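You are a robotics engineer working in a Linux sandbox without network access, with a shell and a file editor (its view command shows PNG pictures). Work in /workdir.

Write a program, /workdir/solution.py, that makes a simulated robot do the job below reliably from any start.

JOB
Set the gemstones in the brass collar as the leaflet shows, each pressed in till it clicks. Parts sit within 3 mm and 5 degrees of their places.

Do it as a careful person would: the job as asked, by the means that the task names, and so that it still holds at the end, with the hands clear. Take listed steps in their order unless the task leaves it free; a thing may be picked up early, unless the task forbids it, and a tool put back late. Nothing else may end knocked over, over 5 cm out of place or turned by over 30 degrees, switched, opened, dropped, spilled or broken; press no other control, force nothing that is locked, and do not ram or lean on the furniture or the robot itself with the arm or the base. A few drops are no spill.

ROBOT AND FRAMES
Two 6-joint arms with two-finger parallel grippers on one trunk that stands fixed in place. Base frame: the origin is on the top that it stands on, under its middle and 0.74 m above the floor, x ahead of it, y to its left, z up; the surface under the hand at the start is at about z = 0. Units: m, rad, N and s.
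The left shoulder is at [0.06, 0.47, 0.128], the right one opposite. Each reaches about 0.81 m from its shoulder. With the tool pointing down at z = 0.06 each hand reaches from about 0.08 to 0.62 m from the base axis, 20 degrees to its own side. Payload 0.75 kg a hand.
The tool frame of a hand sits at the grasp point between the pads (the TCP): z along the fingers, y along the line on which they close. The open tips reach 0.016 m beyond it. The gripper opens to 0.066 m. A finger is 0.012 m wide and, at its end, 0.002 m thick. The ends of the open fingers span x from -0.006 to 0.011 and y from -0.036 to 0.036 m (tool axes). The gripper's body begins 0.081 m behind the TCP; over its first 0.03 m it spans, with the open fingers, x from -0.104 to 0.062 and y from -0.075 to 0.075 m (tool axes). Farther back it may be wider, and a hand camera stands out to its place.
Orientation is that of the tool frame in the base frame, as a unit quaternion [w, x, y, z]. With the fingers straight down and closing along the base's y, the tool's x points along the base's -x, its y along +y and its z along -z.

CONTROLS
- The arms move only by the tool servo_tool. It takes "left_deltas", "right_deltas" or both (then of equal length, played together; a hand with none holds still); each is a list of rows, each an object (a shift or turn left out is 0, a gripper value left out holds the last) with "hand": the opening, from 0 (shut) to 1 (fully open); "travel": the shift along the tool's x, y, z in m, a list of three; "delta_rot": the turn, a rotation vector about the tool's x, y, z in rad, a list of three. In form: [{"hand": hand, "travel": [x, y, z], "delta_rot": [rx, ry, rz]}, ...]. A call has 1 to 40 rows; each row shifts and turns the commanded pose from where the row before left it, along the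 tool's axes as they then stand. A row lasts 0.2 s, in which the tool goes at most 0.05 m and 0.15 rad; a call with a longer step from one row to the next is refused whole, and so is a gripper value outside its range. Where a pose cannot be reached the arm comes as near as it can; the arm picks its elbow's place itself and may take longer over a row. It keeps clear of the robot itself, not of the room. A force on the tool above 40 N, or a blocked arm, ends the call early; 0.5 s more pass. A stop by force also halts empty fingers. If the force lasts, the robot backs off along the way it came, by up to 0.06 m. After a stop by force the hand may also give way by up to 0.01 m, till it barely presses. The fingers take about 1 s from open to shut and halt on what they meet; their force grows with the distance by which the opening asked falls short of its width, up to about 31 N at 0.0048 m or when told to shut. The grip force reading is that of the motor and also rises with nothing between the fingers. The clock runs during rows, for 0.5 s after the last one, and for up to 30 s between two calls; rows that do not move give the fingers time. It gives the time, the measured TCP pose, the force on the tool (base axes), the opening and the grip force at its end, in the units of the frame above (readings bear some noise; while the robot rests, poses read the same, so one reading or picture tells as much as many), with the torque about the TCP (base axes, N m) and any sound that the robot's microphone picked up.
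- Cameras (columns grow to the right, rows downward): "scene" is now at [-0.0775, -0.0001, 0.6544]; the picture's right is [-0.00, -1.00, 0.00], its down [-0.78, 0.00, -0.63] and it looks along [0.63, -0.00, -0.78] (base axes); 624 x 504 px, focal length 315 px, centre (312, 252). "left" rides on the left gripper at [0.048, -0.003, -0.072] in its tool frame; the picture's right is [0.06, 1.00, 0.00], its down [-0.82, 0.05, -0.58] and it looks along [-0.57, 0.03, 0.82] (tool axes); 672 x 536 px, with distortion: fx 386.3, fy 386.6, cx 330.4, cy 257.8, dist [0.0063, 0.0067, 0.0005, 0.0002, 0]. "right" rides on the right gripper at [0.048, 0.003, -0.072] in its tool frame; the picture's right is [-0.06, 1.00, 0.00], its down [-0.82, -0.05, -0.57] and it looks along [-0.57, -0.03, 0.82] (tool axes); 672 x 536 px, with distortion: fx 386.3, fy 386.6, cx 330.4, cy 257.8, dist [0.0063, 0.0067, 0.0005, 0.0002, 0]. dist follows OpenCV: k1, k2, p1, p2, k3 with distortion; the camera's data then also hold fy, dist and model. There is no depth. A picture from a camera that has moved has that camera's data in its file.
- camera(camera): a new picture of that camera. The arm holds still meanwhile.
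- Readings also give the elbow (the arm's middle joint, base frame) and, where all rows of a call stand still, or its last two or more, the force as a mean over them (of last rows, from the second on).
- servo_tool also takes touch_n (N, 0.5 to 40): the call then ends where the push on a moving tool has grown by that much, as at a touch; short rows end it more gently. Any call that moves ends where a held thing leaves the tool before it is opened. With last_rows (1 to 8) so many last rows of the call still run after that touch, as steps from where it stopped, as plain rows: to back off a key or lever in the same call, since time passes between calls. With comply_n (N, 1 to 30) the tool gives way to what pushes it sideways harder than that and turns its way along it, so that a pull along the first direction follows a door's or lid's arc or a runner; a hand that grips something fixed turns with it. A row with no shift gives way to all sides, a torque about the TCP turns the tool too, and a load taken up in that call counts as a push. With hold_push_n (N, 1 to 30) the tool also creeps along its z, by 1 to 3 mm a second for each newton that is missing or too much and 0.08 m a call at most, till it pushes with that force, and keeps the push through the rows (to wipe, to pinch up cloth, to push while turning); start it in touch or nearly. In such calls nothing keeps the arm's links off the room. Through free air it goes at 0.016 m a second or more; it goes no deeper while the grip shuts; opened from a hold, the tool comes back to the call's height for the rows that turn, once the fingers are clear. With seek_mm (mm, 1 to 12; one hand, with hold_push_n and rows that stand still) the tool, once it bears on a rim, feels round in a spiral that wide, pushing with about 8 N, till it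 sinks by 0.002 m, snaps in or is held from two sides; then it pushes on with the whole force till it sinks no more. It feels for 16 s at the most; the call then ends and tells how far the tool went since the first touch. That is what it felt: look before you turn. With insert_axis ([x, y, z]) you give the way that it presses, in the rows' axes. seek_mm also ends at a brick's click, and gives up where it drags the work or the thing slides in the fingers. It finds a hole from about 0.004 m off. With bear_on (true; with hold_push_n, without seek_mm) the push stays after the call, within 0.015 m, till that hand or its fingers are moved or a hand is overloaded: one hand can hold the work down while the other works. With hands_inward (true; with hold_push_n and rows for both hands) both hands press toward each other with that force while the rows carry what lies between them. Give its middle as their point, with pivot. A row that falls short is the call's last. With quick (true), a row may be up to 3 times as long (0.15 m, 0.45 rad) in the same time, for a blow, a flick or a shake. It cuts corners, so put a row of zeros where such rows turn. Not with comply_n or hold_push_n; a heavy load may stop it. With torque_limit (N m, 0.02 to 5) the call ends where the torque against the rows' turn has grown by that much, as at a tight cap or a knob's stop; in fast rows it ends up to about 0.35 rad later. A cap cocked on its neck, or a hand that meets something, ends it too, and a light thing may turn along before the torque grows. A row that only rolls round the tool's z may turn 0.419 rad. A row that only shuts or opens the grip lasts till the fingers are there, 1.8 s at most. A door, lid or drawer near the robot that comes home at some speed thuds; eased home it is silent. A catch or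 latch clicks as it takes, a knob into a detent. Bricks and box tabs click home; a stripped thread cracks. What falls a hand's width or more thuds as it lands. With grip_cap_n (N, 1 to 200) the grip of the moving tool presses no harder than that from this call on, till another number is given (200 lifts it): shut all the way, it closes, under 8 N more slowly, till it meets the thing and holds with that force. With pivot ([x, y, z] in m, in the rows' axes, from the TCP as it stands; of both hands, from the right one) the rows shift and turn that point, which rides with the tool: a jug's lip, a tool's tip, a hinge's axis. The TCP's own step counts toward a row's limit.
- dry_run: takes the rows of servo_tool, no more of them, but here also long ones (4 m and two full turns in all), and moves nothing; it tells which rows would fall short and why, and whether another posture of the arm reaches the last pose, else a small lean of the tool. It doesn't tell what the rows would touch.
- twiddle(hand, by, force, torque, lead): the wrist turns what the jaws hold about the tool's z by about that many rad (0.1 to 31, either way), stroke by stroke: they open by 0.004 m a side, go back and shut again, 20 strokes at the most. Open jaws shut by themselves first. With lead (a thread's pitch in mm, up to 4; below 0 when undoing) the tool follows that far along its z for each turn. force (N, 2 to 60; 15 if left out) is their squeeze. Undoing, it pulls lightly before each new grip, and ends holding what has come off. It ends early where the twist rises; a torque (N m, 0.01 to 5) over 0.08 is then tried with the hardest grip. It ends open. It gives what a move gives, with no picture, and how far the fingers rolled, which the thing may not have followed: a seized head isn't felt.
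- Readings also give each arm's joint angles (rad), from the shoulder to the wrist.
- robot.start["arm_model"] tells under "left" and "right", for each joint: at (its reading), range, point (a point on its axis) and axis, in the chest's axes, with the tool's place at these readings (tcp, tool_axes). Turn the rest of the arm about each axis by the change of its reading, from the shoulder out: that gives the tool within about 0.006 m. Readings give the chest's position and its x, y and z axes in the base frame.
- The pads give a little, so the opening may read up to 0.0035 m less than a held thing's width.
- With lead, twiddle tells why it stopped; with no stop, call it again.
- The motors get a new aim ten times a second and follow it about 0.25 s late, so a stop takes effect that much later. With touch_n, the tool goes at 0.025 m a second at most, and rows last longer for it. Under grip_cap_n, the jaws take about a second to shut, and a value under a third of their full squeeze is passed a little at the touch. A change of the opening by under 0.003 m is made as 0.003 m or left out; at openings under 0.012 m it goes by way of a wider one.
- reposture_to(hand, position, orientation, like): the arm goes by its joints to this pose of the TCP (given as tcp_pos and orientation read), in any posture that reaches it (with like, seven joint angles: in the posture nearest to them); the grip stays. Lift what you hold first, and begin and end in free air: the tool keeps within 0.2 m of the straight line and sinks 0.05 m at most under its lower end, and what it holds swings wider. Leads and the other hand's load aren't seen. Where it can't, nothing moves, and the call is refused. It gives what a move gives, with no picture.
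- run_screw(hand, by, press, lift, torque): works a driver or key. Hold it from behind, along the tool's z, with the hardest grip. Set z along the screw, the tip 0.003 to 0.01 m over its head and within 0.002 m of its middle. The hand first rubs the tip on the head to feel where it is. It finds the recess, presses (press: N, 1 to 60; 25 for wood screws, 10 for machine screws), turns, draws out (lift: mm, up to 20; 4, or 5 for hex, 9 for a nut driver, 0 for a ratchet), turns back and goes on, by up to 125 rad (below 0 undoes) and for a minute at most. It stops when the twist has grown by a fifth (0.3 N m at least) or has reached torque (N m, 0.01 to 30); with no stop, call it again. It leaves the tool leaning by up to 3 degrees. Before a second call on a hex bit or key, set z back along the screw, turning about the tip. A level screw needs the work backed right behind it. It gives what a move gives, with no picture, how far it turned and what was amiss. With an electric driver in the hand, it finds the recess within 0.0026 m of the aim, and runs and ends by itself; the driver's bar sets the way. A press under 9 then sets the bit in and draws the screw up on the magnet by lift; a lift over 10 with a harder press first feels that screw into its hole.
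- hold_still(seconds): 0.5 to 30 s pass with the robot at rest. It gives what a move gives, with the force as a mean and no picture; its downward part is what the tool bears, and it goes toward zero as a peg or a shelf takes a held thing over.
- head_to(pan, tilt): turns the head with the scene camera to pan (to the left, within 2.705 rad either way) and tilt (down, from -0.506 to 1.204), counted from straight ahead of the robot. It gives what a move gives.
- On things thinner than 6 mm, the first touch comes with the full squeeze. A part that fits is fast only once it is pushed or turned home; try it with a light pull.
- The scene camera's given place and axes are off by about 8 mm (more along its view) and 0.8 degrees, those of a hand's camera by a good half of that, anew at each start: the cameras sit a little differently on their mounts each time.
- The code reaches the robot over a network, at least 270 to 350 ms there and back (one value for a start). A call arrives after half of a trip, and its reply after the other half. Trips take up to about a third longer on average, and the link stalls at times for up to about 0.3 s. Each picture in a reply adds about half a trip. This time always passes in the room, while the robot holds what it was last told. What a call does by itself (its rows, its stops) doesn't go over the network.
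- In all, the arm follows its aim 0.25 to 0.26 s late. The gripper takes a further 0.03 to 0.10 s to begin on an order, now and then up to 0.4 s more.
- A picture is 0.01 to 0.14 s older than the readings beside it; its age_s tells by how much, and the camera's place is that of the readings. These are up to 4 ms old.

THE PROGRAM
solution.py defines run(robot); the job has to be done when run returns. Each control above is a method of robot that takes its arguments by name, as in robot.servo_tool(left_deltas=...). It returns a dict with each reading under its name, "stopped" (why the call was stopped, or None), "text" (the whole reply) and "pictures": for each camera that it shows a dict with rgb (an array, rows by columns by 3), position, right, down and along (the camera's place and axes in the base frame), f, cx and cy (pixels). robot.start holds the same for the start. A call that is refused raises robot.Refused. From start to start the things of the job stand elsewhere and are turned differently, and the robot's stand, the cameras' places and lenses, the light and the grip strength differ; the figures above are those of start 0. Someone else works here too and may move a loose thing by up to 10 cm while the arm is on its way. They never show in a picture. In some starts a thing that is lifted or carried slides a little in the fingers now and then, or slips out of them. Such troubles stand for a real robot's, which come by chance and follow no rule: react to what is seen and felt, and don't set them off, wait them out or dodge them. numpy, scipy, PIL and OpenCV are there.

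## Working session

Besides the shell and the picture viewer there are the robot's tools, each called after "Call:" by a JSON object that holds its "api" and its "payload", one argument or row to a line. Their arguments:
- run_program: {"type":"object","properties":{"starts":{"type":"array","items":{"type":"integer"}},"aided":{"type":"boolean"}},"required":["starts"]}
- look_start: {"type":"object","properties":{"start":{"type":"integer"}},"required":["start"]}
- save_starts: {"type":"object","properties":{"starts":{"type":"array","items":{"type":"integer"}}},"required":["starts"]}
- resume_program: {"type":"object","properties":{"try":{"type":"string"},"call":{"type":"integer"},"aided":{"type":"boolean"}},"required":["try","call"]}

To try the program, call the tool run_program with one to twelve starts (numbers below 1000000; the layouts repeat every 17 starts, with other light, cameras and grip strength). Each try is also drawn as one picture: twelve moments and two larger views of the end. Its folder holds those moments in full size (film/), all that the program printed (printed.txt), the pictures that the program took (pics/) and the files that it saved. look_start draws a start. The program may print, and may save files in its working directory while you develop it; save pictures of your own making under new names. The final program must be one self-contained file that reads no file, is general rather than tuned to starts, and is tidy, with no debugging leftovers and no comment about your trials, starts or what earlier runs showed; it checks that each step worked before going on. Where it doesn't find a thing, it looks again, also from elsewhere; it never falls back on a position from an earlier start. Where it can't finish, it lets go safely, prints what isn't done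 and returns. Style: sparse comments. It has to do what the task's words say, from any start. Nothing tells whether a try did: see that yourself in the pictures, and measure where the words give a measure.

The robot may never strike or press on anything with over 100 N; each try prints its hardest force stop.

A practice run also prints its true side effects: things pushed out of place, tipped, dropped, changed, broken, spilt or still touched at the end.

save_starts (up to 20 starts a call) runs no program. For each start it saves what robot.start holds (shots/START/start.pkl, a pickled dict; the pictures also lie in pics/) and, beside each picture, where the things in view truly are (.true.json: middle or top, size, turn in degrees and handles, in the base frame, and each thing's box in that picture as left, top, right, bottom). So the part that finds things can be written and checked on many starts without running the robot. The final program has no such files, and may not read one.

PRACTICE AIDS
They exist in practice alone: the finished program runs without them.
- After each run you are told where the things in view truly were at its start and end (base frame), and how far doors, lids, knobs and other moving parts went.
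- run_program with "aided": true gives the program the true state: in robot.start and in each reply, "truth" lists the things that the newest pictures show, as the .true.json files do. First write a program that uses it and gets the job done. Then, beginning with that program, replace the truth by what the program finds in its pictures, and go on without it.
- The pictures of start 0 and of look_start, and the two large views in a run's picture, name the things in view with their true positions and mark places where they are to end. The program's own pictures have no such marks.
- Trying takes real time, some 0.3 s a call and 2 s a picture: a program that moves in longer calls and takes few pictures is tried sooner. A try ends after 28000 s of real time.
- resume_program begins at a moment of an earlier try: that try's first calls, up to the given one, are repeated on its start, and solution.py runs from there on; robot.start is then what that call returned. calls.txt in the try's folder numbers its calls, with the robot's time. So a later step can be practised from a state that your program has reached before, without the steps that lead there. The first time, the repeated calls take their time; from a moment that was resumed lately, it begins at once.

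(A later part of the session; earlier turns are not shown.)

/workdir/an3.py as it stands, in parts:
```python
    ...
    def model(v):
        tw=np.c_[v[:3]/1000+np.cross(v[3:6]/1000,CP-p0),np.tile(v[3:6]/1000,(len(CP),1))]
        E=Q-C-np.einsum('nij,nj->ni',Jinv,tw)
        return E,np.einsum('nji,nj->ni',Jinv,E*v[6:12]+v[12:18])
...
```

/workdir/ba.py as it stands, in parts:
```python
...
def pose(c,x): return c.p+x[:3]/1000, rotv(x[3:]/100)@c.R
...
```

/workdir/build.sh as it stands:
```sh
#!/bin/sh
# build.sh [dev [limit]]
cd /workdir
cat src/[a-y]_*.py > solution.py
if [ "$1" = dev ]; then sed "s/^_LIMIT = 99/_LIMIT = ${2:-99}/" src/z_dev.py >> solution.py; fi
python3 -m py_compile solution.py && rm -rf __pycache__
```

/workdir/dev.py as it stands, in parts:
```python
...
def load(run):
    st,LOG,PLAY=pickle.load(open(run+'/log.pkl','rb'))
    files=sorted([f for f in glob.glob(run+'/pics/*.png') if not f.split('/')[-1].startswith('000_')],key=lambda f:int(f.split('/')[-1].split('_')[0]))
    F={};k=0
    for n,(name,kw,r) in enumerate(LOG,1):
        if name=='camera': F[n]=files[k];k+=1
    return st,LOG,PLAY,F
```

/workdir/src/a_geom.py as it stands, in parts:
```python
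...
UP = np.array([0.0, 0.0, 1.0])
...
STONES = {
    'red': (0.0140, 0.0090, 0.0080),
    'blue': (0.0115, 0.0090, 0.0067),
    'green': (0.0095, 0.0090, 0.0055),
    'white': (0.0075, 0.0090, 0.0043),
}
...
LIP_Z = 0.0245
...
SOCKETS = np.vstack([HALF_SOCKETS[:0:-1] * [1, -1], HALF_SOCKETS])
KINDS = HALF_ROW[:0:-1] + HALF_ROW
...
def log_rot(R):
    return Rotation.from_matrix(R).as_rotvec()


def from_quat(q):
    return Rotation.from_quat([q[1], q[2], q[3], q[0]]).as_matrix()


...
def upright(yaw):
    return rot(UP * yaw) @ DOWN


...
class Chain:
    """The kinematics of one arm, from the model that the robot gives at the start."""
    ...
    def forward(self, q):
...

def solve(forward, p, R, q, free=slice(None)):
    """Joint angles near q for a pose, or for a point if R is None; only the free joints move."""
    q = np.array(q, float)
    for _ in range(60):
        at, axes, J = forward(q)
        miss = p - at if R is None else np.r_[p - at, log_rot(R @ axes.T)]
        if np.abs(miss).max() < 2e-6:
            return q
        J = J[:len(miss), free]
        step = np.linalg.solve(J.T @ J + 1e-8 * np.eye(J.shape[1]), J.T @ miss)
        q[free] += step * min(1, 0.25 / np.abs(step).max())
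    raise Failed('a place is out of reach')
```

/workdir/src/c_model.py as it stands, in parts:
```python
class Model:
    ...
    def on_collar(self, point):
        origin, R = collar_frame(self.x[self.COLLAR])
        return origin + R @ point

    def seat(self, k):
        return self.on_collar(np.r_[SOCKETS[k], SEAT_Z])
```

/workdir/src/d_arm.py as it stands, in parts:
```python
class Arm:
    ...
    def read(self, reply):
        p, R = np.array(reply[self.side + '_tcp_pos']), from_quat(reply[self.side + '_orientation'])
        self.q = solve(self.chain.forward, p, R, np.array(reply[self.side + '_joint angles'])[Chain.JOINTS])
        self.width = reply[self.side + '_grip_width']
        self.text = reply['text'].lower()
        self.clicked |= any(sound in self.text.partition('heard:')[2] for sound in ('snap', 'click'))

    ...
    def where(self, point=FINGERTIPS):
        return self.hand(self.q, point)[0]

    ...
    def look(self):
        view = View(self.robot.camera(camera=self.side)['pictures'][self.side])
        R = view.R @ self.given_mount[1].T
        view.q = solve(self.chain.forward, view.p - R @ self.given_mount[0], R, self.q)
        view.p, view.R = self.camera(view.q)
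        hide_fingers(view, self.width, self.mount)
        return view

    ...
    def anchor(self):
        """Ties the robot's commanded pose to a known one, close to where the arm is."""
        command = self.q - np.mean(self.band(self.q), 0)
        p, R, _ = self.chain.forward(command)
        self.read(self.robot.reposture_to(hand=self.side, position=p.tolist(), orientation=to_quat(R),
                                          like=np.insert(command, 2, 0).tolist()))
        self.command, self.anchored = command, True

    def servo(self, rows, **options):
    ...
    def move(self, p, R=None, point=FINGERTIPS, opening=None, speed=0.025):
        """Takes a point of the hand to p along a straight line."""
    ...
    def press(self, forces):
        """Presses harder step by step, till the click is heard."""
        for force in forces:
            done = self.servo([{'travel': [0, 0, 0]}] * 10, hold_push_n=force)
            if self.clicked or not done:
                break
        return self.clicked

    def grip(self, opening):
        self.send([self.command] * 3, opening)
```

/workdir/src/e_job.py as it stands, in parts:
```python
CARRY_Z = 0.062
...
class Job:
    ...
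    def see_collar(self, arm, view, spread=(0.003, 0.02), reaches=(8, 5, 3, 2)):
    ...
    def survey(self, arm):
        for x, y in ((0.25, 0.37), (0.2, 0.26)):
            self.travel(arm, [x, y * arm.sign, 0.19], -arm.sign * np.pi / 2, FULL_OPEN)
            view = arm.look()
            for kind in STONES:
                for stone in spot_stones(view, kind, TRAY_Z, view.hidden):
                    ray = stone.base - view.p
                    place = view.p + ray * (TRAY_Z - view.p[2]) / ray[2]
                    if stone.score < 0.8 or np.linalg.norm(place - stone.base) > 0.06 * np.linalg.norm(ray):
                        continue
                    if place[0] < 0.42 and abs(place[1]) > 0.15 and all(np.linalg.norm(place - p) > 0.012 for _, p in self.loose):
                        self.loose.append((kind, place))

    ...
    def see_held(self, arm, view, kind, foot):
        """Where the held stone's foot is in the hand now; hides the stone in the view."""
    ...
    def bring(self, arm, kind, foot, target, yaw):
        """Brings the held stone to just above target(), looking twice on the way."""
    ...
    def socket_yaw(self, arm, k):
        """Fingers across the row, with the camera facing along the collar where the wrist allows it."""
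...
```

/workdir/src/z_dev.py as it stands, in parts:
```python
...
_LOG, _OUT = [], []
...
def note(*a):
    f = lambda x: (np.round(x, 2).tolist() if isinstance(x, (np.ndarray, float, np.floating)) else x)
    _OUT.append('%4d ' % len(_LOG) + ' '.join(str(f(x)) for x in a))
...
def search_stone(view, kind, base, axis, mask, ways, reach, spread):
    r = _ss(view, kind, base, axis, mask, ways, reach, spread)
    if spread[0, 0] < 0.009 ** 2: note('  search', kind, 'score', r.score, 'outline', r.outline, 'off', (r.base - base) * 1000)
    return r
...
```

```bash
cd /workdir && cat > an8.py <<'EOF'
from dev import *
run=glob.glob(f'runs/{sys.argv[1]}_*')[0]
st,LOG,PLAY,F=load(run)
last={}
for n,side,q0,c0,q1,c1 in PLAY:
    r=LOG[n-1][2]
    raw=np.array(r[side+'_joint angles'])[Chain.JOINTS]
    if int(sys.argv[2])<=n<=int(sys.argv[3]):
        f=lambda v:' '.join('%5.1f'%x for x in v*1000)
        print(n,side[0],'dc',f(c1-c0),'| dq',f(q1-q0),'| draw',f(raw-last.get(side,raw)),'| raw-q',f(raw-q1), '| raw-c',f(raw-c1))
    last[side]=raw
EOF
python3 an8.py 008 45 61; python3 an8.py 008 98 110;python3 an8.py 008 130 146; python3 - <<'EOF'
import sys
sys.path.insert(0,'/workdir')
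from dev import *
st,LOG,PLAY,F=load('runs/008_start5')
for n in range(50,60):
    r=LOG[n-1][2]; print(n, r['left_tcp_pos'], r['left_orientation'], r['left_joint angles'], r['left_elbow'], '|', r['right_tcp_pos'], r['right_orientation'], r['right_joint angles'])
print(LOG[50][2]['text'])
EOF
```

```text
45 l dc   0.3  26.2  46.6  -3.8 -65.5   6.8 | dq   2.9  31.0  23.3  -5.2 -49.6   1.0 | draw   4.0  32.0  24.0  -7.0 -49.0   2.0 | raw-q   1.1   0.8  -0.6  -1.2   1.1   1.0 | raw-c  -3.7   4.9   1.2   0.5   6.2  -3.1
47 l dc   0.0   0.0   0.0   7.6  -8.5   0.0 | dq   0.1   6.2  -1.2   1.0  -3.3  -0.0 | draw   0.0   5.0   0.0   2.0  -5.0   0.0 | raw-q   1.0  -0.4   0.5  -0.1  -0.6   1.0 | raw-c  -3.7   9.9   1.2  -5.1   9.7  -3.1
48 l dc   0.0   0.0   0.0   3.6  -3.8   0.0 | dq   0.5  -0.2   2.1   3.1 -12.8  -0.2 | draw   0.0   0.0   2.0   3.0 -12.0   0.0 | raw-q   0.5  -0.2   0.5  -0.2   0.1   1.2 | raw-c  -3.7   9.9   3.2  -5.7   1.5  -3.1
49 l dc   0.0   0.0   0.0   0.0  10.8   0.0 | dq   0.6  -1.0   3.8   1.0  -1.1   0.3 | draw   0.0   0.0   4.0   0.0   0.0   0.0 | raw-q  -0.1   0.8   0.6  -1.3   1.2   0.9 | raw-c  -3.7   9.9   7.2  -5.7  -9.3  -3.1
50 l dc   0.0   0.0   0.0  -8.5   2.9   0.0 | dq   0.6   2.3  -0.8  -1.6   3.9   1.1 | draw   2.0   0.0   0.0   0.0   0.0   0.0 | raw-q   1.3  -1.4   1.4   0.3  -2.7  -0.2 | raw-c  -1.7   9.9   7.2   2.8 -12.2  -3.1
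51 l dc   0.0   0.0   0.0  -2.9   0.0   0.0 | dq  -0.6  -1.6   3.3  -2.9  -2.4   0.5 | draw   0.0   0.0   1.0  -5.0   1.0   1.0 | raw-q   1.9   0.2  -0.9  -1.7   0.6   0.3 | raw-c  -1.7   9.9   8.2   0.7 -11.2  -2.1
52 l dc   0.0   5.6   0.0   0.0   0.0   0.0 | dq   1.2   0.0   1.1  -2.6   2.7   2.0 | draw   0.0   2.0   0.0   0.0   4.0   0.0 | raw-q   0.7   2.2  -2.0   0.9   2.0  -1.8 | raw-c  -1.7   6.3   8.2   0.7  -7.2  -2.1
53 l dc   0.0   0.0   0.0   2.1 -17.9   0.0 | dq  -0.4   1.4  -0.0   5.2  -8.8  -2.1 | draw   0.0   0.0   0.0   3.0 -10.0   0.0 | raw-q   1.2   0.8  -1.9  -1.3   0.8   0.3 | raw-c  -1.7   6.3   8.2   1.6   0.7  -2.1
54 l dc   0.0   0.0   0.0  -2.9   6.0   0.0 | dq   0.9   0.2  -0.2  -6.6   1.3   3.2 | draw   0.0   0.0   2.0  -5.0   1.0   2.0 | raw-q   0.2   0.6   0.2   0.3   0.5  -1.0 | raw-c  -1.7   6.3  10.2  -0.5  -4.3  -0.1
55 l dc   0.0   0.0   0.0   1.7   2.1   0.0 | dq   0.5   0.4  -0.3   0.3   4.4   0.3 | draw   0.0   0.0  -2.0   0.0   4.0   2.0 | raw-q  -0.3   0.2  -1.4   0.0   0.1   0.7 | raw-c  -1.7   6.3   8.2  -2.2  -2.4   1.9
56 l dc   0.0   0.0   0.0   0.0  -7.4   0.0 | dq  -0.2   0.9  -1.2   2.9   1.1  -1.3 | draw   1.0   1.0   0.0   2.0   1.0   0.0 | raw-q   0.9   0.3  -0.2  -0.9   0.0   2.0 | raw-c  -0.7   7.3   8.2  -0.2   6.0   1.9
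57 l dc   0.0   0.0   0.0  -2.7  -1.5   0.0 | dq   0.1   0.6  -1.1   0.0   0.5   0.1 | draw   0.0   0.0   0.0   0.0  -1.0   0.0 | raw-q   0.8  -0.3   0.9  -0.9  -1.5   1.9 | raw-c  -0.7   7.3   8.2   2.4   6.5   1.9
58 l dc   0.0   0.0   0.0  -2.6   0.0   0.0 | dq   1.0  -0.4   0.9  -5.8  -1.9   3.1 | draw   0.0   0.0  -1.0  -4.0   0.0   0.0 | raw-q  -0.2   0.1  -1.0   0.9   0.4  -1.2 | raw-c  -0.7   7.3   7.2   1.0   6.5   1.9
59 l dc   0.0  16.1   0.0   0.0   0.0   0.0 | dq  -1.1   8.4  -1.6   3.9  -4.4  -2.2 | draw   0.0   9.0   0.0   0.0  -5.0   0.0 | raw-q   0.9   0.6   0.7  -3.0  -0.2   1.0 | raw-c  -0.7   0.3   7.2   1.0   1.5   1.9
60 l dc   0.0   7.0   0.0   0.0   0.0   0.0 | dq   0.4   3.8  -2.6  -2.6   2.6   1.3 | draw  -1.0   2.0  -2.0   0.0   1.0   0.0 | raw-q  -0.5  -1.2   1.3  -0.3  -1.8  -0.3 | raw-c  -1.7  -4.7   5.2   1.0   2.5   1.9
61 l dc   0.0   4.7   0.0   0.0   0.0   0.0 | dq  -0.2   0.3   0.1  -0.0  -0.5  -0.2 | draw   0.0   0.0   2.0   0.0   0.0   0.0 | raw-q  -0.3  -1.5   3.2  -0.3  -1.3  -0.1 | raw-c  -1.7  -9.4   7.2   1.0   2.5   1.9
98 l dc   1.3  30.9  51.7  -4.3 -73.8   8.2 | dq   1.2  29.4  36.9  -1.4 -68.2   2.5 | draw   2.0  30.0  39.0   0.0 -70.0   2.0 | raw-q   1.0   0.7   1.0  -0.4  -1.0  -0.5 | raw-c  -1.1   3.6  -3.6   3.7   6.3  -2.4
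100 l dc   0.0   0.0   0.0  -3.2  -5.5   0.0 | dq   1.4   1.9   0.7  -6.9  -3.8   1.8 | draw   0.0   1.0   1.0  -5.0  -4.0   2.0 | raw-q  -0.4  -0.2   1.3   1.5  -1.2  -0.3 | raw-c  -1.1   4.6  -2.6   2.0   7.8  -0.4
101 l dc   0.0   0.0   0.0   0.0  -2.6   0.0 | dq  -0.3   4.0   0.8   0.5  -0.8  -0.4 | draw   0.0   4.0   0.0   0.0   0.0   0.0 | raw-q  -0.1  -0.2   0.4   1.0  -0.4   0.1 | raw-c  -1.1   8.6  -2.6   2.0  10.4  -0.4
102 l dc   0.0   0.0   0.0   0.0  -2.9   0.0 | dq  -0.1   0.2  -0.6  -1.1  -7.5   0.5 | draw   0.0   0.0   0.0  -4.0  -8.0   1.0 | raw-q  -0.0  -0.4   1.0  -1.9  -0.8   0.6 | raw-c  -1.1   8.6  -2.6  -2.0   5.3   0.6
103 l dc   0.0   0.0   0.0   2.9  14.5   0.0 | dq   0.6   0.2   2.2  -1.4   3.8   1.1 | draw   0.0   0.0   0.0   0.0   3.0   0.0 | raw-q  -0.6  -0.6  -1.2  -0.5  -1.6  -0.6 | raw-c  -1.1   8.6  -2.6  -4.9  -6.2   0.6
104 l dc   0.0   0.0   0.0   2.2  -8.9   0.0 | dq   0.3   0.3   0.2   0.3   1.5   0.2 | draw   1.0   2.0   2.0   2.0   2.0   0.0 | raw-q   0.1   1.1   0.6   1.3  -1.1  -0.7 | raw-c  -0.1  10.6  -0.6  -5.1   4.7   0.6
105 l dc   0.0   0.0   0.0   0.0  -3.0   0.0 | dq  -0.9  -0.1   1.5   6.0  -6.1  -0.7 | draw   0.0   0.0   0.0   4.0  -3.0   0.0 | raw-q   1.0   1.2  -0.9  -0.7   2.0  -0.1 | raw-c  -0.1  10.6  -0.6  -1.1   4.7   0.6
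106 l dc   0.0  11.1   0.0   0.0   0.0   0.0 | dq   0.5   8.9  -0.6  -1.5  -2.1   1.4 | draw  -1.0   8.0   0.0   0.0  -6.0   0.0 | raw-q  -0.5   0.3  -0.3   0.8  -1.9  -1.5 | raw-c  -1.1   7.5  -0.6  -1.1  -1.3   0.6
107 l dc   0.0   0.0   0.0  -5.3   7.5   0.0 | dq  -1.5   1.0   0.9   0.8   4.0  -1.9 | draw   0.0   0.0   0.0   0.0   6.0  -1.0 | raw-q   1.0  -0.7  -1.2  -0.0   0.1  -0.6 | raw-c  -1.1   7.5  -0.6   4.1  -2.8  -0.4
108 l dc   0.0  16.8   0.0   0.0   0.0   0.0 | dq  -0.2  11.1  -2.0  -0.7   3.0  -2.4 | draw   0.0  11.0   0.0  -2.0   1.0   0.0 | raw-q   1.2  -0.8   0.8  -1.3  -1.9   1.9 | raw-c  -1.1   1.6  -0.6   2.1  -1.8  -0.4
109 l dc   0.0   3.6   0.0   0.0   0.0   0.0 | dq   0.5  -0.0   3.4  -0.3  -5.3   0.8 | draw   0.0   0.0   2.0   0.0  -3.0   0.0 | raw-q   0.7  -0.7  -0.7  -1.0   0.4   1.0 | raw-c  -1.1  -2.0   1.4   2.1  -4.8  -0.4
110 l dc   0.0   1.6   0.0   0.0   0.0   0.0 | dq   0.9   0.2  -0.2  -2.2   0.3   1.8 | draw   0.0   0.0   0.0   0.0   0.0   0.0 | raw-q  -0.2  -0.9  -0.5   1.2   0.1  -0.8 | raw-c  -1.1  -3.5   1.4   2.1  -4.8  -0.4
130 l dc  -6.2  18.5  56.7  -3.7 -69.2  -8.8 | dq  -0.3  21.8  34.4  -3.4 -58.9  -3.5 | draw   0.0  23.0  31.0  -3.0 -59.0  -6.0 | raw-q   1.0   0.1  -0.1   0.7  -2.3  -0.6 | raw-c   4.3   6.4  -1.6  -0.3  -2.3   1.0
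132 l dc   0.0   0.0   0.0   2.0   5.3   0.0 | dq  -0.6   5.1   0.4   0.5   2.9  -0.6 | draw  -2.0   3.0   2.0   0.0   4.0   0.0 | raw-q  -0.4  -2.0   1.4   0.2  -1.2  -0.0 | raw-c   2.3   9.4   0.4  -2.4  -3.6   1.0
133 l dc   0.0   0.0   0.0   3.0   0.0   0.0 | dq  -0.1  -0.6   2.1  -0.0  -1.5  -0.0 | draw   0.0   2.0   0.0   0.0   0.0   0.0 | raw-q  -0.3   0.6  -0.7   0.2   0.3   0.0 | raw-c   2.3  11.4   0.4  -5.4  -3.6   1.0
134 l dc   0.0   0.0   0.0   3.3  -8.6   0.0 | dq  -0.8   2.5  -2.6   2.9  -0.1  -1.3 | draw   0.0   0.0   2.0   2.0  -2.0   0.0 | raw-q   0.5  -1.8   3.9  -0.7  -1.6   1.3 | raw-c   2.3  11.4   2.4  -6.6   3.0   1.0
135 l dc   0.0   0.0   0.0   2.3   0.0   0.0 | dq  -0.2  -2.3   4.4   9.9  -4.0  -0.1 | draw   0.0   0.0   0.0  10.0   0.0  -1.0 | raw-q   0.7   0.5  -0.4  -0.6   2.4   0.4 | raw-c   2.3  11.4   2.4   1.0   3.0  -0.0
136 l dc   0.0   0.0   0.0  -7.1   0.0   0.0 | dq  -0.2   2.7  -3.5  -6.9   5.4  -0.9 | draw   0.0   2.0   0.0  -7.0   2.0   0.0 | raw-q   0.9  -0.3   3.1  -0.7  -1.0   1.3 | raw-c   2.3  13.4   2.4   1.1   5.0  -0.0
137 l dc   0.0  11.0   0.0   0.0   0.0   0.0 | dq  -0.7   2.9   2.9  -1.4  -4.3  -0.3 | draw  -2.0   3.0   0.0   0.0  -2.0  -2.0 | raw-q  -0.4  -0.1   0.2   0.7   1.3  -0.4 | raw-c   0.3   5.4   2.4   1.1   3.0  -2.0
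138 l dc   0.0   0.0   0.0   5.0   0.0   0.0 | dq  -0.1   3.4  -1.2   0.2   0.6  -0.1 | draw   0.0   4.0   0.0   0.0  -2.0   0.0 | raw-q  -0.3   0.5   1.4   0.5  -1.3  -0.3 | raw-c   0.3   9.4   2.4  -3.9   1.0  -2.0
139 l dc   0.0   0.0   0.0   3.7   0.0   0.0 | dq   0.1   0.8  -0.1  -0.0  -0.7   0.1 | draw   0.0   0.0   0.0   0.0   0.0   0.0 | raw-q  -0.3  -0.3   1.4   0.5  -0.6  -0.4 | raw-c   0.3   9.4   2.4  -7.6   1.0  -2.0
140 l dc   0.0   0.0   0.0   3.6   6.1   0.0 | dq  -0.2   0.9   2.2   8.8  -0.8   0.0 | draw   0.0   0.0   1.0   9.0   0.0   0.0 | raw-q  -0.1  -1.2   0.3   0.8   0.1  -0.4 | raw-c   0.3   9.4   3.4  -2.1  -5.1  -2.0
141 l dc   0.0   0.0   0.0  -8.7   0.0   0.0 | dq   0.1   0.3   3.0  -4.1   1.2  -0.9 | draw   0.0   0.0   6.0  -5.0   0.0   0.0 | raw-q  -0.3  -1.5   3.3  -0.2  -1.0   0.4 | raw-c   0.3   9.4   9.4   1.5  -5.1  -2.0
142 l dc   0.0   0.0   0.0  -1.0 -11.2   0.0 | dq   0.7  -1.5   3.6  -1.5  -3.3   1.1 | draw   0.0   1.0   0.0  -2.0  -2.0   0.0 | raw-q  -0.9   1.0  -0.3  -0.6   0.3  -0.6 | raw-c   0.3  10.4   9.4   0.5   4.1  -2.0
143 l dc   0.0   0.0   0.0  -1.1  -4.5   0.0 | dq  -0.7   1.4  -1.3  -0.4  -5.8  -2.3 | draw   2.0   0.0   0.0  -2.0  -5.0   0.0 | raw-q   1.7  -0.4   1.1  -2.3   1.1   1.6 | raw-c   2.3  10.4   9.4  -0.3   3.6  -2.0
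144 l dc   0.0   9.0   0.0   0.0   0.0   0.0 | dq   1.1   1.6  -0.2  -3.1  -4.0   1.8 | draw   0.0   2.0   0.0   0.0  -7.0   0.0 | raw-q   0.6  -0.0   1.2   0.8  -1.9  -0.2 | raw-c   2.3   3.4   9.4  -0.3  -3.4  -2.0
145 l dc   0.0   3.6   0.0   0.0   0.0   0.0 | dq  -0.5  -0.2   0.4   1.5   1.1  -0.9 | draw  -2.0   0.0   0.0   0.0   4.0   0.0 | raw-q  -0.9   0.2   0.9  -0.7   1.0   0.7 | raw-c   0.3  -0.2   9.4  -0.3   0.6  -2.0
146 l dc   0.0   3.6   0.0   0.0   0.0   0.0 | dq  -0.1  -0.5   1.2  -0.2  -3.5   0.0 | draw   0.0   0.0   0.0   0.0  -2.0   0.0 | raw-q  -0.8   0.7  -0.3  -0.5   2.5   0.6 | raw-c   0.3  -3.8   9.4  -0.3  -1.4  -2.0
50 [0.2024, 0.0033, 0.0504] [0.01, 0.704, 0.71, 0.017] [1.292, 0.543, 0.0, 1.381, -0.042, 1.215, -0.258] [0.1169, 0.272, 0.354] | [0.2509, -0.301, 0.1322] [-0.007, -0.345, 0.939, -0.009] [0.735, -0.272, 0.0, 2.187, -0.012, 1.248, 0.035]
51 [0.2031, 0.0039, 0.0503] [0.011, 0.704, 0.71, 0.018] [1.292, 0.543, 0.0, 1.382, -0.047, 1.216, -0.257] [0.1169, 0.272, 0.354] | [0.2509, -0.301, 0.1322] [-0.007, -0.345, 0.939, -0.009] [0.735, -0.272, 0.0, 2.187, -0.012, 1.248, 0.035]
52 [0.2028, 0.0047, 0.05] [0.01, 0.704, 0.71, 0.02] [1.292, 0.545, 0.0, 1.382, -0.047, 1.22, -0.257] [0.1169, 0.272, 0.354] | [0.2509, -0.301, 0.1321] [-0.007, -0.345, 0.939, -0.009] [0.735, -0.272, 0.0, 2.187, -0.012, 1.248, 0.035]
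53 [0.2025, 0.0029, 0.0493] [0.012, 0.704, 0.71, 0.016] [1.292, 0.545, 0.0, 1.382, -0.044, 1.21, -0.257] [0.1169, 0.272, 0.354] | [0.2509, -0.301, 0.1321] [-0.007, -0.345, 0.939, -0.009] [0.735, -0.272, 0.0, 2.187, -0.012, 1.248, 0.035]
54 [0.2032, 0.0033, 0.0493] [0.013, 0.704, 0.71, 0.019] [1.292, 0.545, 0.0, 1.384, -0.049, 1.211, -0.255] [0.1169, 0.272, 0.354] | [0.2509, -0.301, 0.1321] [-0.007, -0.345, 0.939, -0.009] [0.735, -0.272, 0.0, 2.187, -0.012, 1.248, 0.035]
55 [0.2027, 0.004, 0.0492] [0.011, 0.704, 0.71, 0.02] [1.292, 0.545, 0.0, 1.382, -0.049, 1.215, -0.253] [0.117, 0.271, 0.354] | [0.2509, -0.301, 0.1321] [-0.007, -0.345, 0.939, -0.009] [0.735, -0.272, 0.0, 2.187, -0.012, 1.248, 0.035]
56 [0.2023, 0.0038, 0.0491] [0.01, 0.704, 0.71, 0.019] [1.293, 0.546, 0.0, 1.382, -0.047, 1.216, -0.253] [0.117, 0.271, 0.354] | [0.2509, -0.301, 0.1321] [-0.007, -0.345, 0.939, -0.009] [0.735, -0.272, 0.0, 2.187, -0.012, 1.248, 0.035]
57 [0.2023, 0.0036, 0.0491] [0.01, 0.704, 0.71, 0.019] [1.293, 0.546, 0.0, 1.382, -0.047, 1.215, -0.253] [0.1169, 0.271, 0.353] | [0.2509, -0.301, 0.1321] [-0.007, -0.345, 0.939, -0.009] [0.735, -0.272, 0.0, 2.187, -0.012, 1.248, 0.035]
58 [0.2029, 0.0036, 0.0491] [0.012, 0.704, 0.71, 0.021] [1.293, 0.546, 0.0, 1.381, -0.051, 1.215, -0.253] [0.1169, 0.271, 0.353] | [0.2509, -0.301, 0.1321] [-0.007, -0.345, 0.939, -0.009] [0.735, -0.272, 0.0, 2.187, -0.012, 1.248, 0.035]
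59 [0.2029, 0.0029, 0.0454] [0.01, 0.704, 0.71, 0.02] [1.293, 0.555, 0.0, 1.381, -0.051, 1.21, -0.253] [0.117, 0.2691, 0.3519] | [0.2509, -0.301, 0.132] [-0.007, -0.345, 0.939, -0.009] [0.735, -0.272, 0.0, 2.187, -0.012, 1.248, 0.035]
t: 107.6
left_tcp_pos: [0.2031, 0.0039, 0.0503]
left_orientation: [0.011, 0.704, 0.71, 0.018]
left_force: [2.7, -5.9, 1.8]
left_moment: [-0.29, -0.03, 0.0]
left_grip_width: 0.0266
left_grasp_force: 33.1
left_joint angles: [1.292, 0.543, 0.0, 1.382, -0.047, 1.216, -0.257]
left_elbow: [0.1169, 0.272, 0.354]
right_tcp_pos: [0.2509, -0.301, 0.1322]
right_orientation: [-0.007, -0.345, 0.939, -0.009]
right_force: [-0.4, -0.5, 0.2]
right_moment: [-0.01, 0.01, 0.04]
right_grip_width: 0.066
right_grasp_force: 0.1
right_joint angles: [0.735, -0.272, 0.0, 2.187, -0.012, 1.248, 0.035]
right_elbow: [0.0432, -0.486, 0.4329]
left joints allow a turn about the tool's z of: [2.793, -3.316]
chest position: [-0.0001, 0.0, 0.128]
chest axes: [[1.0, 0.0, 0.0], [0.0, 1.0, 0.0], [0.0, 0.0, 1.0]]
head pan, tilt: [0.07, 1.201]
```

```bash
cd /workdir && python3 - <<'EOF'
from dev import *
st,LOG,PLAY,F=load('runs/008_start5')
for n in list(range(60,71))+list(range(109,119))+list(range(145,156))+list(range(183,194)):
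    name,kw,r=LOG[n-1]
    k={a:b for a,b in kw.items() if 'deltas' not in a and a not in('position','orientation','like')}
    rows=kw.get('left_deltas',[])
    tot=np.sum([x.get('travel',[0,0,0]) for x in rows],0) if rows else ''
    print(n,name,k,len(rows),np.round(tot*1000,1) if rows else '', r.get('t'),r.get('left_tcp_pos'),r.get('left_force'),r.get('left_grip_width'),r.get('left_joint angles'))
EOF
```

```text
60 servo_tool {} 3 [ 0.5 -0.3  3.4] 119.7 [0.2032, 0.003, 0.0443] [-2.7, 7.2, 6.2] 0.0266 [1.292, 0.557, 0.0, 1.379, -0.051, 1.211, -0.253]
61 servo_tool {} 2 [ 0.4 -0.2  2.3] 121.0 [0.2033, 0.003, 0.0441] [1.9, -4.3, 12.4] 0.0266 [1.292, 0.557, 0.0, 1.381, -0.051, 1.211, -0.253]
62 servo_tool {'hold_push_n': 8} 10 [0 0 0] 123.9 [0.2033, 0.003, 0.0441] [0.3, -4.0, 13.2] 0.0266 [1.292, 0.557, 0.0, 1.381, -0.051, 1.21, -0.253]
63 servo_tool {'hold_push_n': 14} 10 [0 0 0] 126.8 [0.2033, 0.0027, 0.0437] [-2.4, 7.8, 16.6] 0.0266 [1.292, 0.557, 0.0, 1.382, -0.051, 1.203, -0.253]
64 servo_tool {'hold_push_n': 20} 10 [0 0 0] 129.7 [0.2035, 0.002, 0.0426] [-0.7, 2.6, 22.8] 0.0266 [1.292, 0.559, 0.0, 1.384, -0.051, 1.196, -0.253]
65 servo_tool {'hold_push_n': 26} 10 [0 0 0] 132.6 [0.2035, 0.0005, 0.0394] [-1.5, 1.5, 30.7] 0.0266 [1.293, 0.559, 0.0, 1.395, -0.051, 1.175, -0.253]
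66 camera {'camera': 'left'} 0  None None None None None
67 servo_tool {} 3 [0. 0. 0.] 134.8 [0.2076, 0.0008, 0.0399] [1.0, 3.4, 29.4] 0.0356 [1.286, 0.559, 0.0, 1.395, -0.056, 1.169, -0.257]
68 servo_tool {} 5 [ -3.8   4.4 -43.2] 136.7 [0.2058, 0.0047, 0.0452] [-2.7, 10.3, -4.7] 0.0358 [1.288, 0.559, 0.0, 1.375, -0.056, 1.222, -0.258]
69 reposture_to {'hand': 'left'} 0  137.8 [0.206, 0.0039, 0.0459] [-0.6, 0.9, -0.9] 0.0358 [1.29, 0.559, 0.0, 1.372, -0.058, 1.222, -0.258]
70 camera {'camera': 'left'} 0  None None None None None
109 servo_tool {} 2 [ 0.1 -0.3  1.6] 202.9 [0.22, 0.0547, 0.0404] [2.4, -7.1, 9.6] 0.0217 [1.222, 0.433, 0.0, 1.604, -0.047, 1.119, -0.984]
110 servo_tool {} 2 [ 0.  -0.1  0.7] 204.1 [0.22, 0.0547, 0.0404] [-1.8, 5.5, 5.2] 0.0217 [1.222, 0.433, 0.0, 1.604, -0.047, 1.119, -0.984]
111 servo_tool {'hold_push_n': 8} 10 [0 0 0] 207.1 [0.2202, 0.0542, 0.0403] [-2.3, 4.8, 12.1] 0.0217 [1.222, 0.435, 0.0, 1.604, -0.049, 1.117, -0.984]
112 servo_tool {'hold_push_n': 14} 10 [0 0 0] 210.0 [0.2202, 0.0544, 0.0395] [-0.9, 4.2, 17.7] 0.0217 [1.222, 0.435, 0.0, 1.606, -0.049, 1.114, -0.983]
113 camera {'camera': 'left'} 0  None None None None None
114 servo_tool {} 3 [0. 0. 0.] 213.1 [0.2204, 0.0545, 0.0396] [-0.6, 3.4, -1.3] 0.0307 [1.223, 0.435, 0.0, 1.606, -0.052, 1.114, -0.983]
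115 servo_tool {} 5 [  0.3   3.5 -41.6] 214.9 [0.2189, 0.0597, 0.0493] [-1.3, 2.2, -8.8] 0.0307 [1.223, 0.428, 0.0, 1.583, -0.051, 1.182, -0.984]
116 reposture_to {'hand': 'left'} 0  216.0 [0.2191, 0.0592, 0.0498] [-1.3, 4.1, -1.7] 0.0307 [1.222, 0.428, 0.0, 1.581, -0.051, 1.182, -0.984]
117 camera {'camera': 'left'} 0  None None None None None
118 servo_tool {} 3 [  0.8   2.5 -36.7] 218.1 [0.2197, 0.0583, 0.0761] [-0.3, 1.6, -8.2] 0.0307 [1.223, 0.394, 0.0, 1.539, -0.052, 1.255, -0.984]
145 servo_tool {} 2 [0.3 0.  1.9] 260.0 [0.2261, -0.0472, 0.0423] [-1.9, 6.2, 6.6] 0.0217 [1.274, 0.766, 0.0, 1.011, -0.042, 1.374, 0.412]
146 servo_tool {} 2 [0.3 0.  2. ] 261.4 [0.2263, -0.0476, 0.0422] [-1.7, 2.7, 9.5] 0.0217 [1.274, 0.766, 0.0, 1.011, -0.042, 1.372, 0.412]
147 servo_tool {'hold_push_n': 8} 10 [0 0 0] 264.2 [0.2265, -0.048, 0.0421] [-4.6, 11.3, 11.8] 0.0217 [1.274, 0.768, 0.0, 1.007, -0.04, 1.372, 0.412]
148 servo_tool {'hold_push_n': 14} 10 [0 0 0] 267.1 [0.2268, -0.0482, 0.0418] [-3.3, 5.5, 17.4] 0.0217 [1.274, 0.768, 0.0, 1.009, -0.042, 1.37, 0.412]
149 servo_tool {'hold_push_n': 20} 10 [0 0 0] 270.0 [0.2271, -0.0489, 0.0393] [0.6, -0.1, 24.5] 0.0217 [1.274, 0.768, 0.0, 1.018, -0.042, 1.354, 0.412]
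150 camera {'camera': 'left'} 0  None None None None None
151 servo_tool {} 3 [0. 0. 0.] 273.1 [0.2272, -0.0489, 0.0393] [-1.7, 5.5, -0.8] 0.0317 [1.274, 0.768, 0.0, 1.018, -0.044, 1.354, 0.412]
152 servo_tool {} 5 [ -3.5   0.6 -44.5] 275.0 [0.2265, -0.0457, 0.0479] [0.3, -2.3, -1.4] 0.0317 [1.274, 0.768, 0.0, 0.988, -0.044, 1.408, 0.417]
153 reposture_to {'hand': 'left'} 0  276.1 [0.2267, -0.046, 0.0481] [-3.0, 10.1, -4.0] 0.0317 [1.274, 0.768, 0.0, 0.988, -0.044, 1.407, 0.417]
154 camera {'camera': 'left'} 0  None None None None None
155 servo_tool {} 3 [ -2.4   0.9 -40.7] 278.1 [0.2271, -0.0482, 0.0747] [0.3, 2.7, -7.6] 0.0317 [1.274, 0.761, 0.0, 0.911, -0.044, 1.491, 0.415]
183 servo_tool {} 2 [-0.4 -0.2  2.5] 323.6 [0.3049, 0.0793, 0.0432] [-3.0, 6.2, 6.2] 0.0176 [1.023, 0.476, 0.0, 1.52, -0.031, 1.157, -2.449]
184 servo_tool {} 2 [-0.2 -0.1  1.4] 325.0 [0.3049, 0.0792, 0.0432] [-2.3, 4.8, 10.7] 0.0176 [1.023, 0.476, 0.0, 1.52, -0.031, 1.157, -2.449]
185 servo_tool {'hold_push_n': 8} 10 [0 0 0] 327.9 [0.3053, 0.0791, 0.0429] [-2.9, 3.6, 13.1] 0.0176 [1.023, 0.478, 0.0, 1.52, -0.031, 1.155, -2.449]
186 servo_tool {'hold_push_n': 14} 10 [0 0 0] 330.8 [0.3074, 0.0787, 0.0407] [-4.6, 8.6, 18.2] 0.0176 [1.021, 0.482, 0.0, 1.52, -0.035, 1.145, -2.449]
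187 servo_tool {'hold_push_n': 20} 10 [0 0 0] 333.7 [0.3079, 0.0787, 0.0397] [-4.3, 7.7, 23.1] 0.0176 [1.019, 0.485, 0.0, 1.522, -0.035, 1.141, -2.449]
188 camera {'camera': 'left'} 0  None None None None None
189 servo_tool {} 3 [0. 0. 0.] 336.9 [0.3077, 0.0788, 0.0399] [-1.7, 2.9, -0.9] 0.0276 [1.019, 0.485, 0.0, 1.52, -0.033, 1.145, -2.449]
190 servo_tool {} 5 [  3.1   0.5 -42.3] 338.7 [0.3064, 0.0804, 0.0494] [-3.1, 4.3, -6.8] 0.0276 [1.019, 0.485, 0.0, 1.485, -0.031, 1.211, -2.443]
191 reposture_to {'hand': 'left'} 0  339.8 [0.3069, 0.0805, 0.0499] [-3.4, 5.1, -2.4] 0.0276 [1.019, 0.485, 0.0, 1.485, -0.035, 1.211, -2.443]
192 camera {'camera': 'left'} 0  None None None None None
193 servo_tool {} 3 [  2.   -0.  -37.7] 342.0 [0.3066, 0.0803, 0.0742] [-0.8, 0.9, -8.9] 0.0276 [1.021, 0.454, 0.0, 1.45, -0.033, 1.276, -2.442]
```

```bash
cd /workdir && python3 - <<'EOF'
from dev import *
for run in ('runs/008_start5','runs/007_start0'):
  st,LOG,PLAY,F=load(run)
  for side in ('left','right'):
    ch=Chain(st,side);D=[];E=[]
    for name,kw,r in LOG:
        if name=='servo_tool' and side+'_deltas' in kw:
            raw=np.array(r[side+'_joint angles'])[Chain.JOINTS]
            q=solve(ch.forward,np.array(r[side+'_tcp_pos']),from_quat(r[side+'_orientation']),raw)
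            D.append(raw-q);p,R,_=ch.forward(raw);E.append(np.r_[p-r[side+'_tcp_pos'],log_rot(R@from_quat(r[side+'_orientation']).T)])
    D=np.array(D)*1000;E=np.array(E)*1000
    print(run,side,len(D),D.mean(0).round(2),D.std(0).round(2),E.mean(0).round(2),E.std(0).round(2))
print(LOG[4][2]['pictures'] if LOG[4][0]=='camera' else None)
print(st['arm_model'])
EOF
```

```text
runs/008_start5 left 279 [ 0.16 -0.08  0.24  0.03 -0.21  0.11] [0.77 0.86 1.19 1.09 1.26 1.24] [-0.08 -0.02 -0.03 -0.09 -0.05 -0.02] [0.28 0.28 0.32 1.29 1.   1.11]
runs/008_start5 right 202 [ 0.15 -0.2   0.24 -0.23 -0.06  0.25] [0.77 0.88 1.23 0.96 1.23 1.27] [-0.03 -0.04  0.01 -0.09 -0.2  -0.01] [0.3  0.24 0.33 1.1  0.94 1.21]
runs/007_start0 left 105 [ 0.12  0.56 -0.9  -0.2   0.22  0.07] [0.74 1.01 1.4  1.01 1.42 1.28] [ 0.05 -0.15 -0.04 -0.02 -0.24 -0.13] [0.26 0.23 0.37 1.2  0.94 1.15]
runs/007_start0 right 41 [-0.63 -0.24  0.66  0.33 -0.57 -0.57] [0.73 0.91 1.17 0.96 1.34 1.08] [ 0.12 -0.17 -0.08  0.29  0.2  -0.16] [0.27 0.23 0.28 1.17 0.98 1.18]
{'right': {'position': array([ 0.2575, -0.1429,  0.2575]), 'right': array([-0.9981,  0.0616, -0.0032]), 'down': array([0.0483, 0.8119, 0.5818]), 'along': array([ 0.0385,  0.5805, -0.8134]), 'f': 386.3, 'cx': 330.4, 'cy': 257.8, 'fy': 386.6, 'dist': array([0.0063, 0.0067, 0.0005, 0.0002, 0.    ]), 'model': 'radial', 'age_s': 0.041}}
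{'left': {'at': [0.87842, 0.14486, 0.0, 1.39696, 0.0014, 1.61199, 0.87685], 'range': [[-3.05433, 3.05433], [-1.81514, 1.22173], [0.0, 0.0], [0.03491, 3.10669], [-3.05433, 3.05433], [-1.8326, 2.19911], [-3.05433, 3.05433]], 'point': [[0.06, 0.47, -0.048], [0.06, 0.47, 0.0], [0.06, 0.47, 0.0], [0.1253, 0.3913, 0.2883], [0.2529, 0.2374, 0.2941], [0.3167, 0.1605, 0.297], [0.3157, 0.1614, 0.1923]], 'axis': [[0.0, 0.0, -1.0], [0.7698, 0.6383, 0.0], [0.0, 0.0, 0.0], [0.7698, 0.6383, 0.0], [-0.6381, 0.7694, -0.029], [0.7698, 0.6383, -0.0014], [0.0088, -0.0085, 0.9999]], 'slides': [False, False, False, False, False, False, False], 'tcp': [0.315, 0.1622, 0.0973], 'tool_axes': [[-1.0, 0.0008, 0.0081], [0.0008, 1.0, 0.0085], [-0.008, 0.0085, -0.9999]]}, 'right': {'at': [0.8971, 0.25307, 0.0, 1.24966, 0.00035, 1.65405, 0.89605], 'range': [[-3.05433, 3.05433], [-1.81514, 1.22173], [0.0, 0.0], [0.03491, 3.10669], [-3.05433, 3.05433], [-1.8326, 2.19911], [-3.05433, 3.05433]], 'point': [[0.06, -0.47, -0.048], [0.06, -0.47, 0.0], [0.06, -0.47, 0.0], [0.1428, -0.3663, 0.2756], [0.2673, -0.2103, 0.2892], [0.3296, -0.1323, 0.296], [0.3286, -0.1336, 0.1913]], 'axis': [[0.0, 0.0, 1.0], [-0.7815, 0.6239, 0.0], [0.0, 0.0, 0.0], [-0.7815, 0.6239, 0.0], [0.6224, 0.7797, 0.0681], [-0.7815, 0.6239, 0.0003], [-0.0096, -0.0116, -0.9999]], 'slides': [False, False, False, False, False, False, False], 'tcp': [0.3277, -0.1347, 0.0963], 'tool_axes': [[-1.0, -0.0002, 0.0088], [-0.0003, 0.9999, -0.0116], [-0.0088, -0.0116, -0.9999]]}}
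```

```bash
cd /workdir && python3 - <<'EOF'
import re
s=open('src/d_arm.py').read()
old="""        self.q = solve(self.chain.forward, p, R, np.array(reply[self.side + '_joint angles'])[Chain.JOINTS])
"""
new="""        self.q = self.chain.blend(np.array(reply[self.side + '_joint angles'])[Chain.JOINTS], p, R)
"""
assert old in s
s=s.replace(old,new)
open('src/d_arm.py','w').write(s)
s=open('src/a_geom.py').read()
old="""

def solve(forward"""
new="""
    def blend(self, q, p, R):
        \"\"\"The joint angles that best fit both the joint readings and the finer reading of the pose.\"\"\"
        at, axes, J = self.forward(q)
        weighted = J.T * np.repeat([150.0, 0.5], 3)
        return q + np.linalg.solve(weighted @ J + np.eye(6), weighted @ np.r_[p - at, log_rot(R @ axes.T)])


def solve(forward"""
s=s.replace(old,new,1)
open('src/a_geom.py','w').write(s)
s=open('src/e_job.py').read()
s=s.replace("for x, y in ((0.25, 0.37), (0.2, 0.26)):","for x, y in ((0.25, 0.37), (0.2, 0.26), (0.1, 0.27)):")
open('src/e_job.py','w').write(s)
EOF
cat > src/x_exp.py <<'EOF'


_OFF = [(0, 0), (1.5, 0), (0, 1.5), (-1.5, 0), (0, -1.5), (2, 0), (0, 2), (0, 0), (1.0, 0), (0, -1.0), (0, 1.5), (-2, 0), (0, 0)]
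def _set_stone(self, arm, k, foot):
    kind = KINDS[k]
    n = len(self.filled)
    yaw = self.socket_yaw(arm, k)
    off = np.r_[_OFF[n], 0] / 1000
    lip = lambda: self.model.on_collar(np.r_[SOCKETS[k], LIP_Z])
    foot = self.bring(arm, kind, foot, lambda: lip() + off, yaw)
    arm.clicked = False
    arm.move(lip() + off + UP * 0.001, upright(yaw), foot, speed=0.004)
    note('LANDED', _OFF[n], (arm.where(foot) - lip()) * 1000)
    arm.servo([{'travel': [0, 0, 0]}] * 5, hold_push_n=18, seek_mm=3)
    note('SEEK', (arm.where(foot) - lip()) * 1000, arm.clicked, _LOG[-1][2]['t'], _LOG[-1][2][arm.side + '_force'])
    self.see_held(arm, arm.look(), kind, foot)
    if not arm.clicked and arm.where(foot)[2] < lip()[2] - 0.0022:
        for f in (18, 24):
            arm.press([f]); note('PUSH', f, (arm.where(foot) - lip()) * 1000, arm.clicked)
            if arm.clicked: break
    arm.anchor()
    arm.grip(2 * STONES[kind][0] + 0.008)
    at = arm.where()
    arm.move(np.r_[at[:2], CARRY_Z - 0.005], speed=0.01)
    self.filled.append(k)
    self.model.P[[30, 31, 32], [30, 31, 32]] += np.array([0.001, 0.001, 0.01]) ** 2
    view = arm.look()
    self.see_collar(arm, view)
    search_stone(view, kind, self.model.seat(k), UP, view.hidden, np.eye(3)[:2], 0.002, np.eye(3) * 0.001 ** 2)
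    return arm.clicked
Job.set_stone = _set_stone
EOF
./build.sh dev
```

```text
(no output)
```

Call:
{"api": "run_program", "payload": {
  "starts": [5]
}}

```text
start 5: the program ran to its end; ended at 852 s after 379 calls; force stops 0; side effects: none; picture: runs/009_start5/film.png
truly, at the start (base frame, m): red gemstone middle [0.252, 0.294, 0.014], turned -87.0 degrees; white gemstone middle [0.079, -0.176, 0.012], turned -79.0 degrees; white gemstone middle [0.093, -0.25, 0.012], turned -79.0 degrees; blue gemstone middle [0.313, 0.242, 0.013], turned -87.0 degrees; blue gemstone middle [0.191, 0.342, 0.013], turned -87.0 degrees; white gemstone middle [0.135, -0.177, 0.012], turned -79.0 degrees; white gemstone middle [0.149, -0.25, 0.012], turned -79.0 degrees; green gemstone middle [0.307, 0.349, 0.012], turned -87.0 degrees; green gemstone middle [0.197, 0.236, 0.012], turned -87.0 degrees; white gemstone middle [0.191, -0.177, 0.012], turned -79.0 degrees; white gemstone middle [0.205, -0.25, 0.012], turned -79.0 degrees; green gemstone middle [0.255, 0.238, 0.012], turned -87.0 degrees; green gemstone middle [0.249, 0.349, 0.012], turned -87.0 degrees; brass collar middle [0.263, 0.01, 0.024], turned -90.0 degrees; leaflet middle [0.523, 0.27, 0.133], turned -100.0 degrees; large stone tray middle [0.252, 0.294, 0.006], turned -87.0 degrees
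truly, at the end (base frame, m): red gemstone middle [0.201, 0.012, 0.03], turned -135.0 degrees; white gemstone middle [0.207, 0.041, 0.029], turned -96.0 degrees; white gemstone middle [0.159, -0.276, 0.012], turned -73.0 degrees; blue gemstone middle [0.221, 0.063, 0.03], turned -168.0 degrees; blue gemstone middle [0.219, -0.039, 0.029], turned -94.0 degrees; white gemstone middle [0.242, 0.079, 0.029], turned -176.0 degrees; white gemstone middle [0.238, -0.055, 0.03], turned 7.0 degrees; green gemstone middle [0.31, -0.058, 0.03], turned -6.0 degrees; green gemstone middle [0.265, 0.087, 0.03], turned 168.0 degrees; white gemstone middle [0.289, 0.087, 0.028], turned 162.0 degrees; white gemstone middle [0.206, -0.016, 0.029], turned -28.0 degrees; green gemstone middle [0.312, 0.078, 0.03], turned 123.0 degrees; green gemstone middle [0.262, -0.065, 0.028], turned -19.0 degrees; small stone tray middle [0.144, -0.221, 0.006], turned -79.0 degrees; large stone tray middle [0.252, 0.294, 0.006], turned -87.0 degrees; leaflet middle [0.523, 0.27, 0.133], turned -100.0 degrees
set 6 red True call 56
set 8 blue False call 79
set 4 blue True call 99
set 12 green False call 122
set 10 green False call 145
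set 2 green True call 184
set 0 green False call 225
set 11 white True call 264
set 9 white False call 307
set 7 white False call 329
set 5 white False call 354
set 3 white False call 377
Traceback (most recent call last):
  File "solution.py", line 1011, in run
    try: _run(_Spy(robot))
         ~~~~^^^^^^^^^^^^^
  File "solution.py", line 919, in run
    Job(robot).run()
    ~~~~~~~~~~~~~~^^
  File "solution.py", line 915, in run
    self.fill(k)
    ~~~~~~~~~^^^
  File "solution.py", line 899, in fill
    raise Failed('pick')
<run_path>.Failed: pick
```

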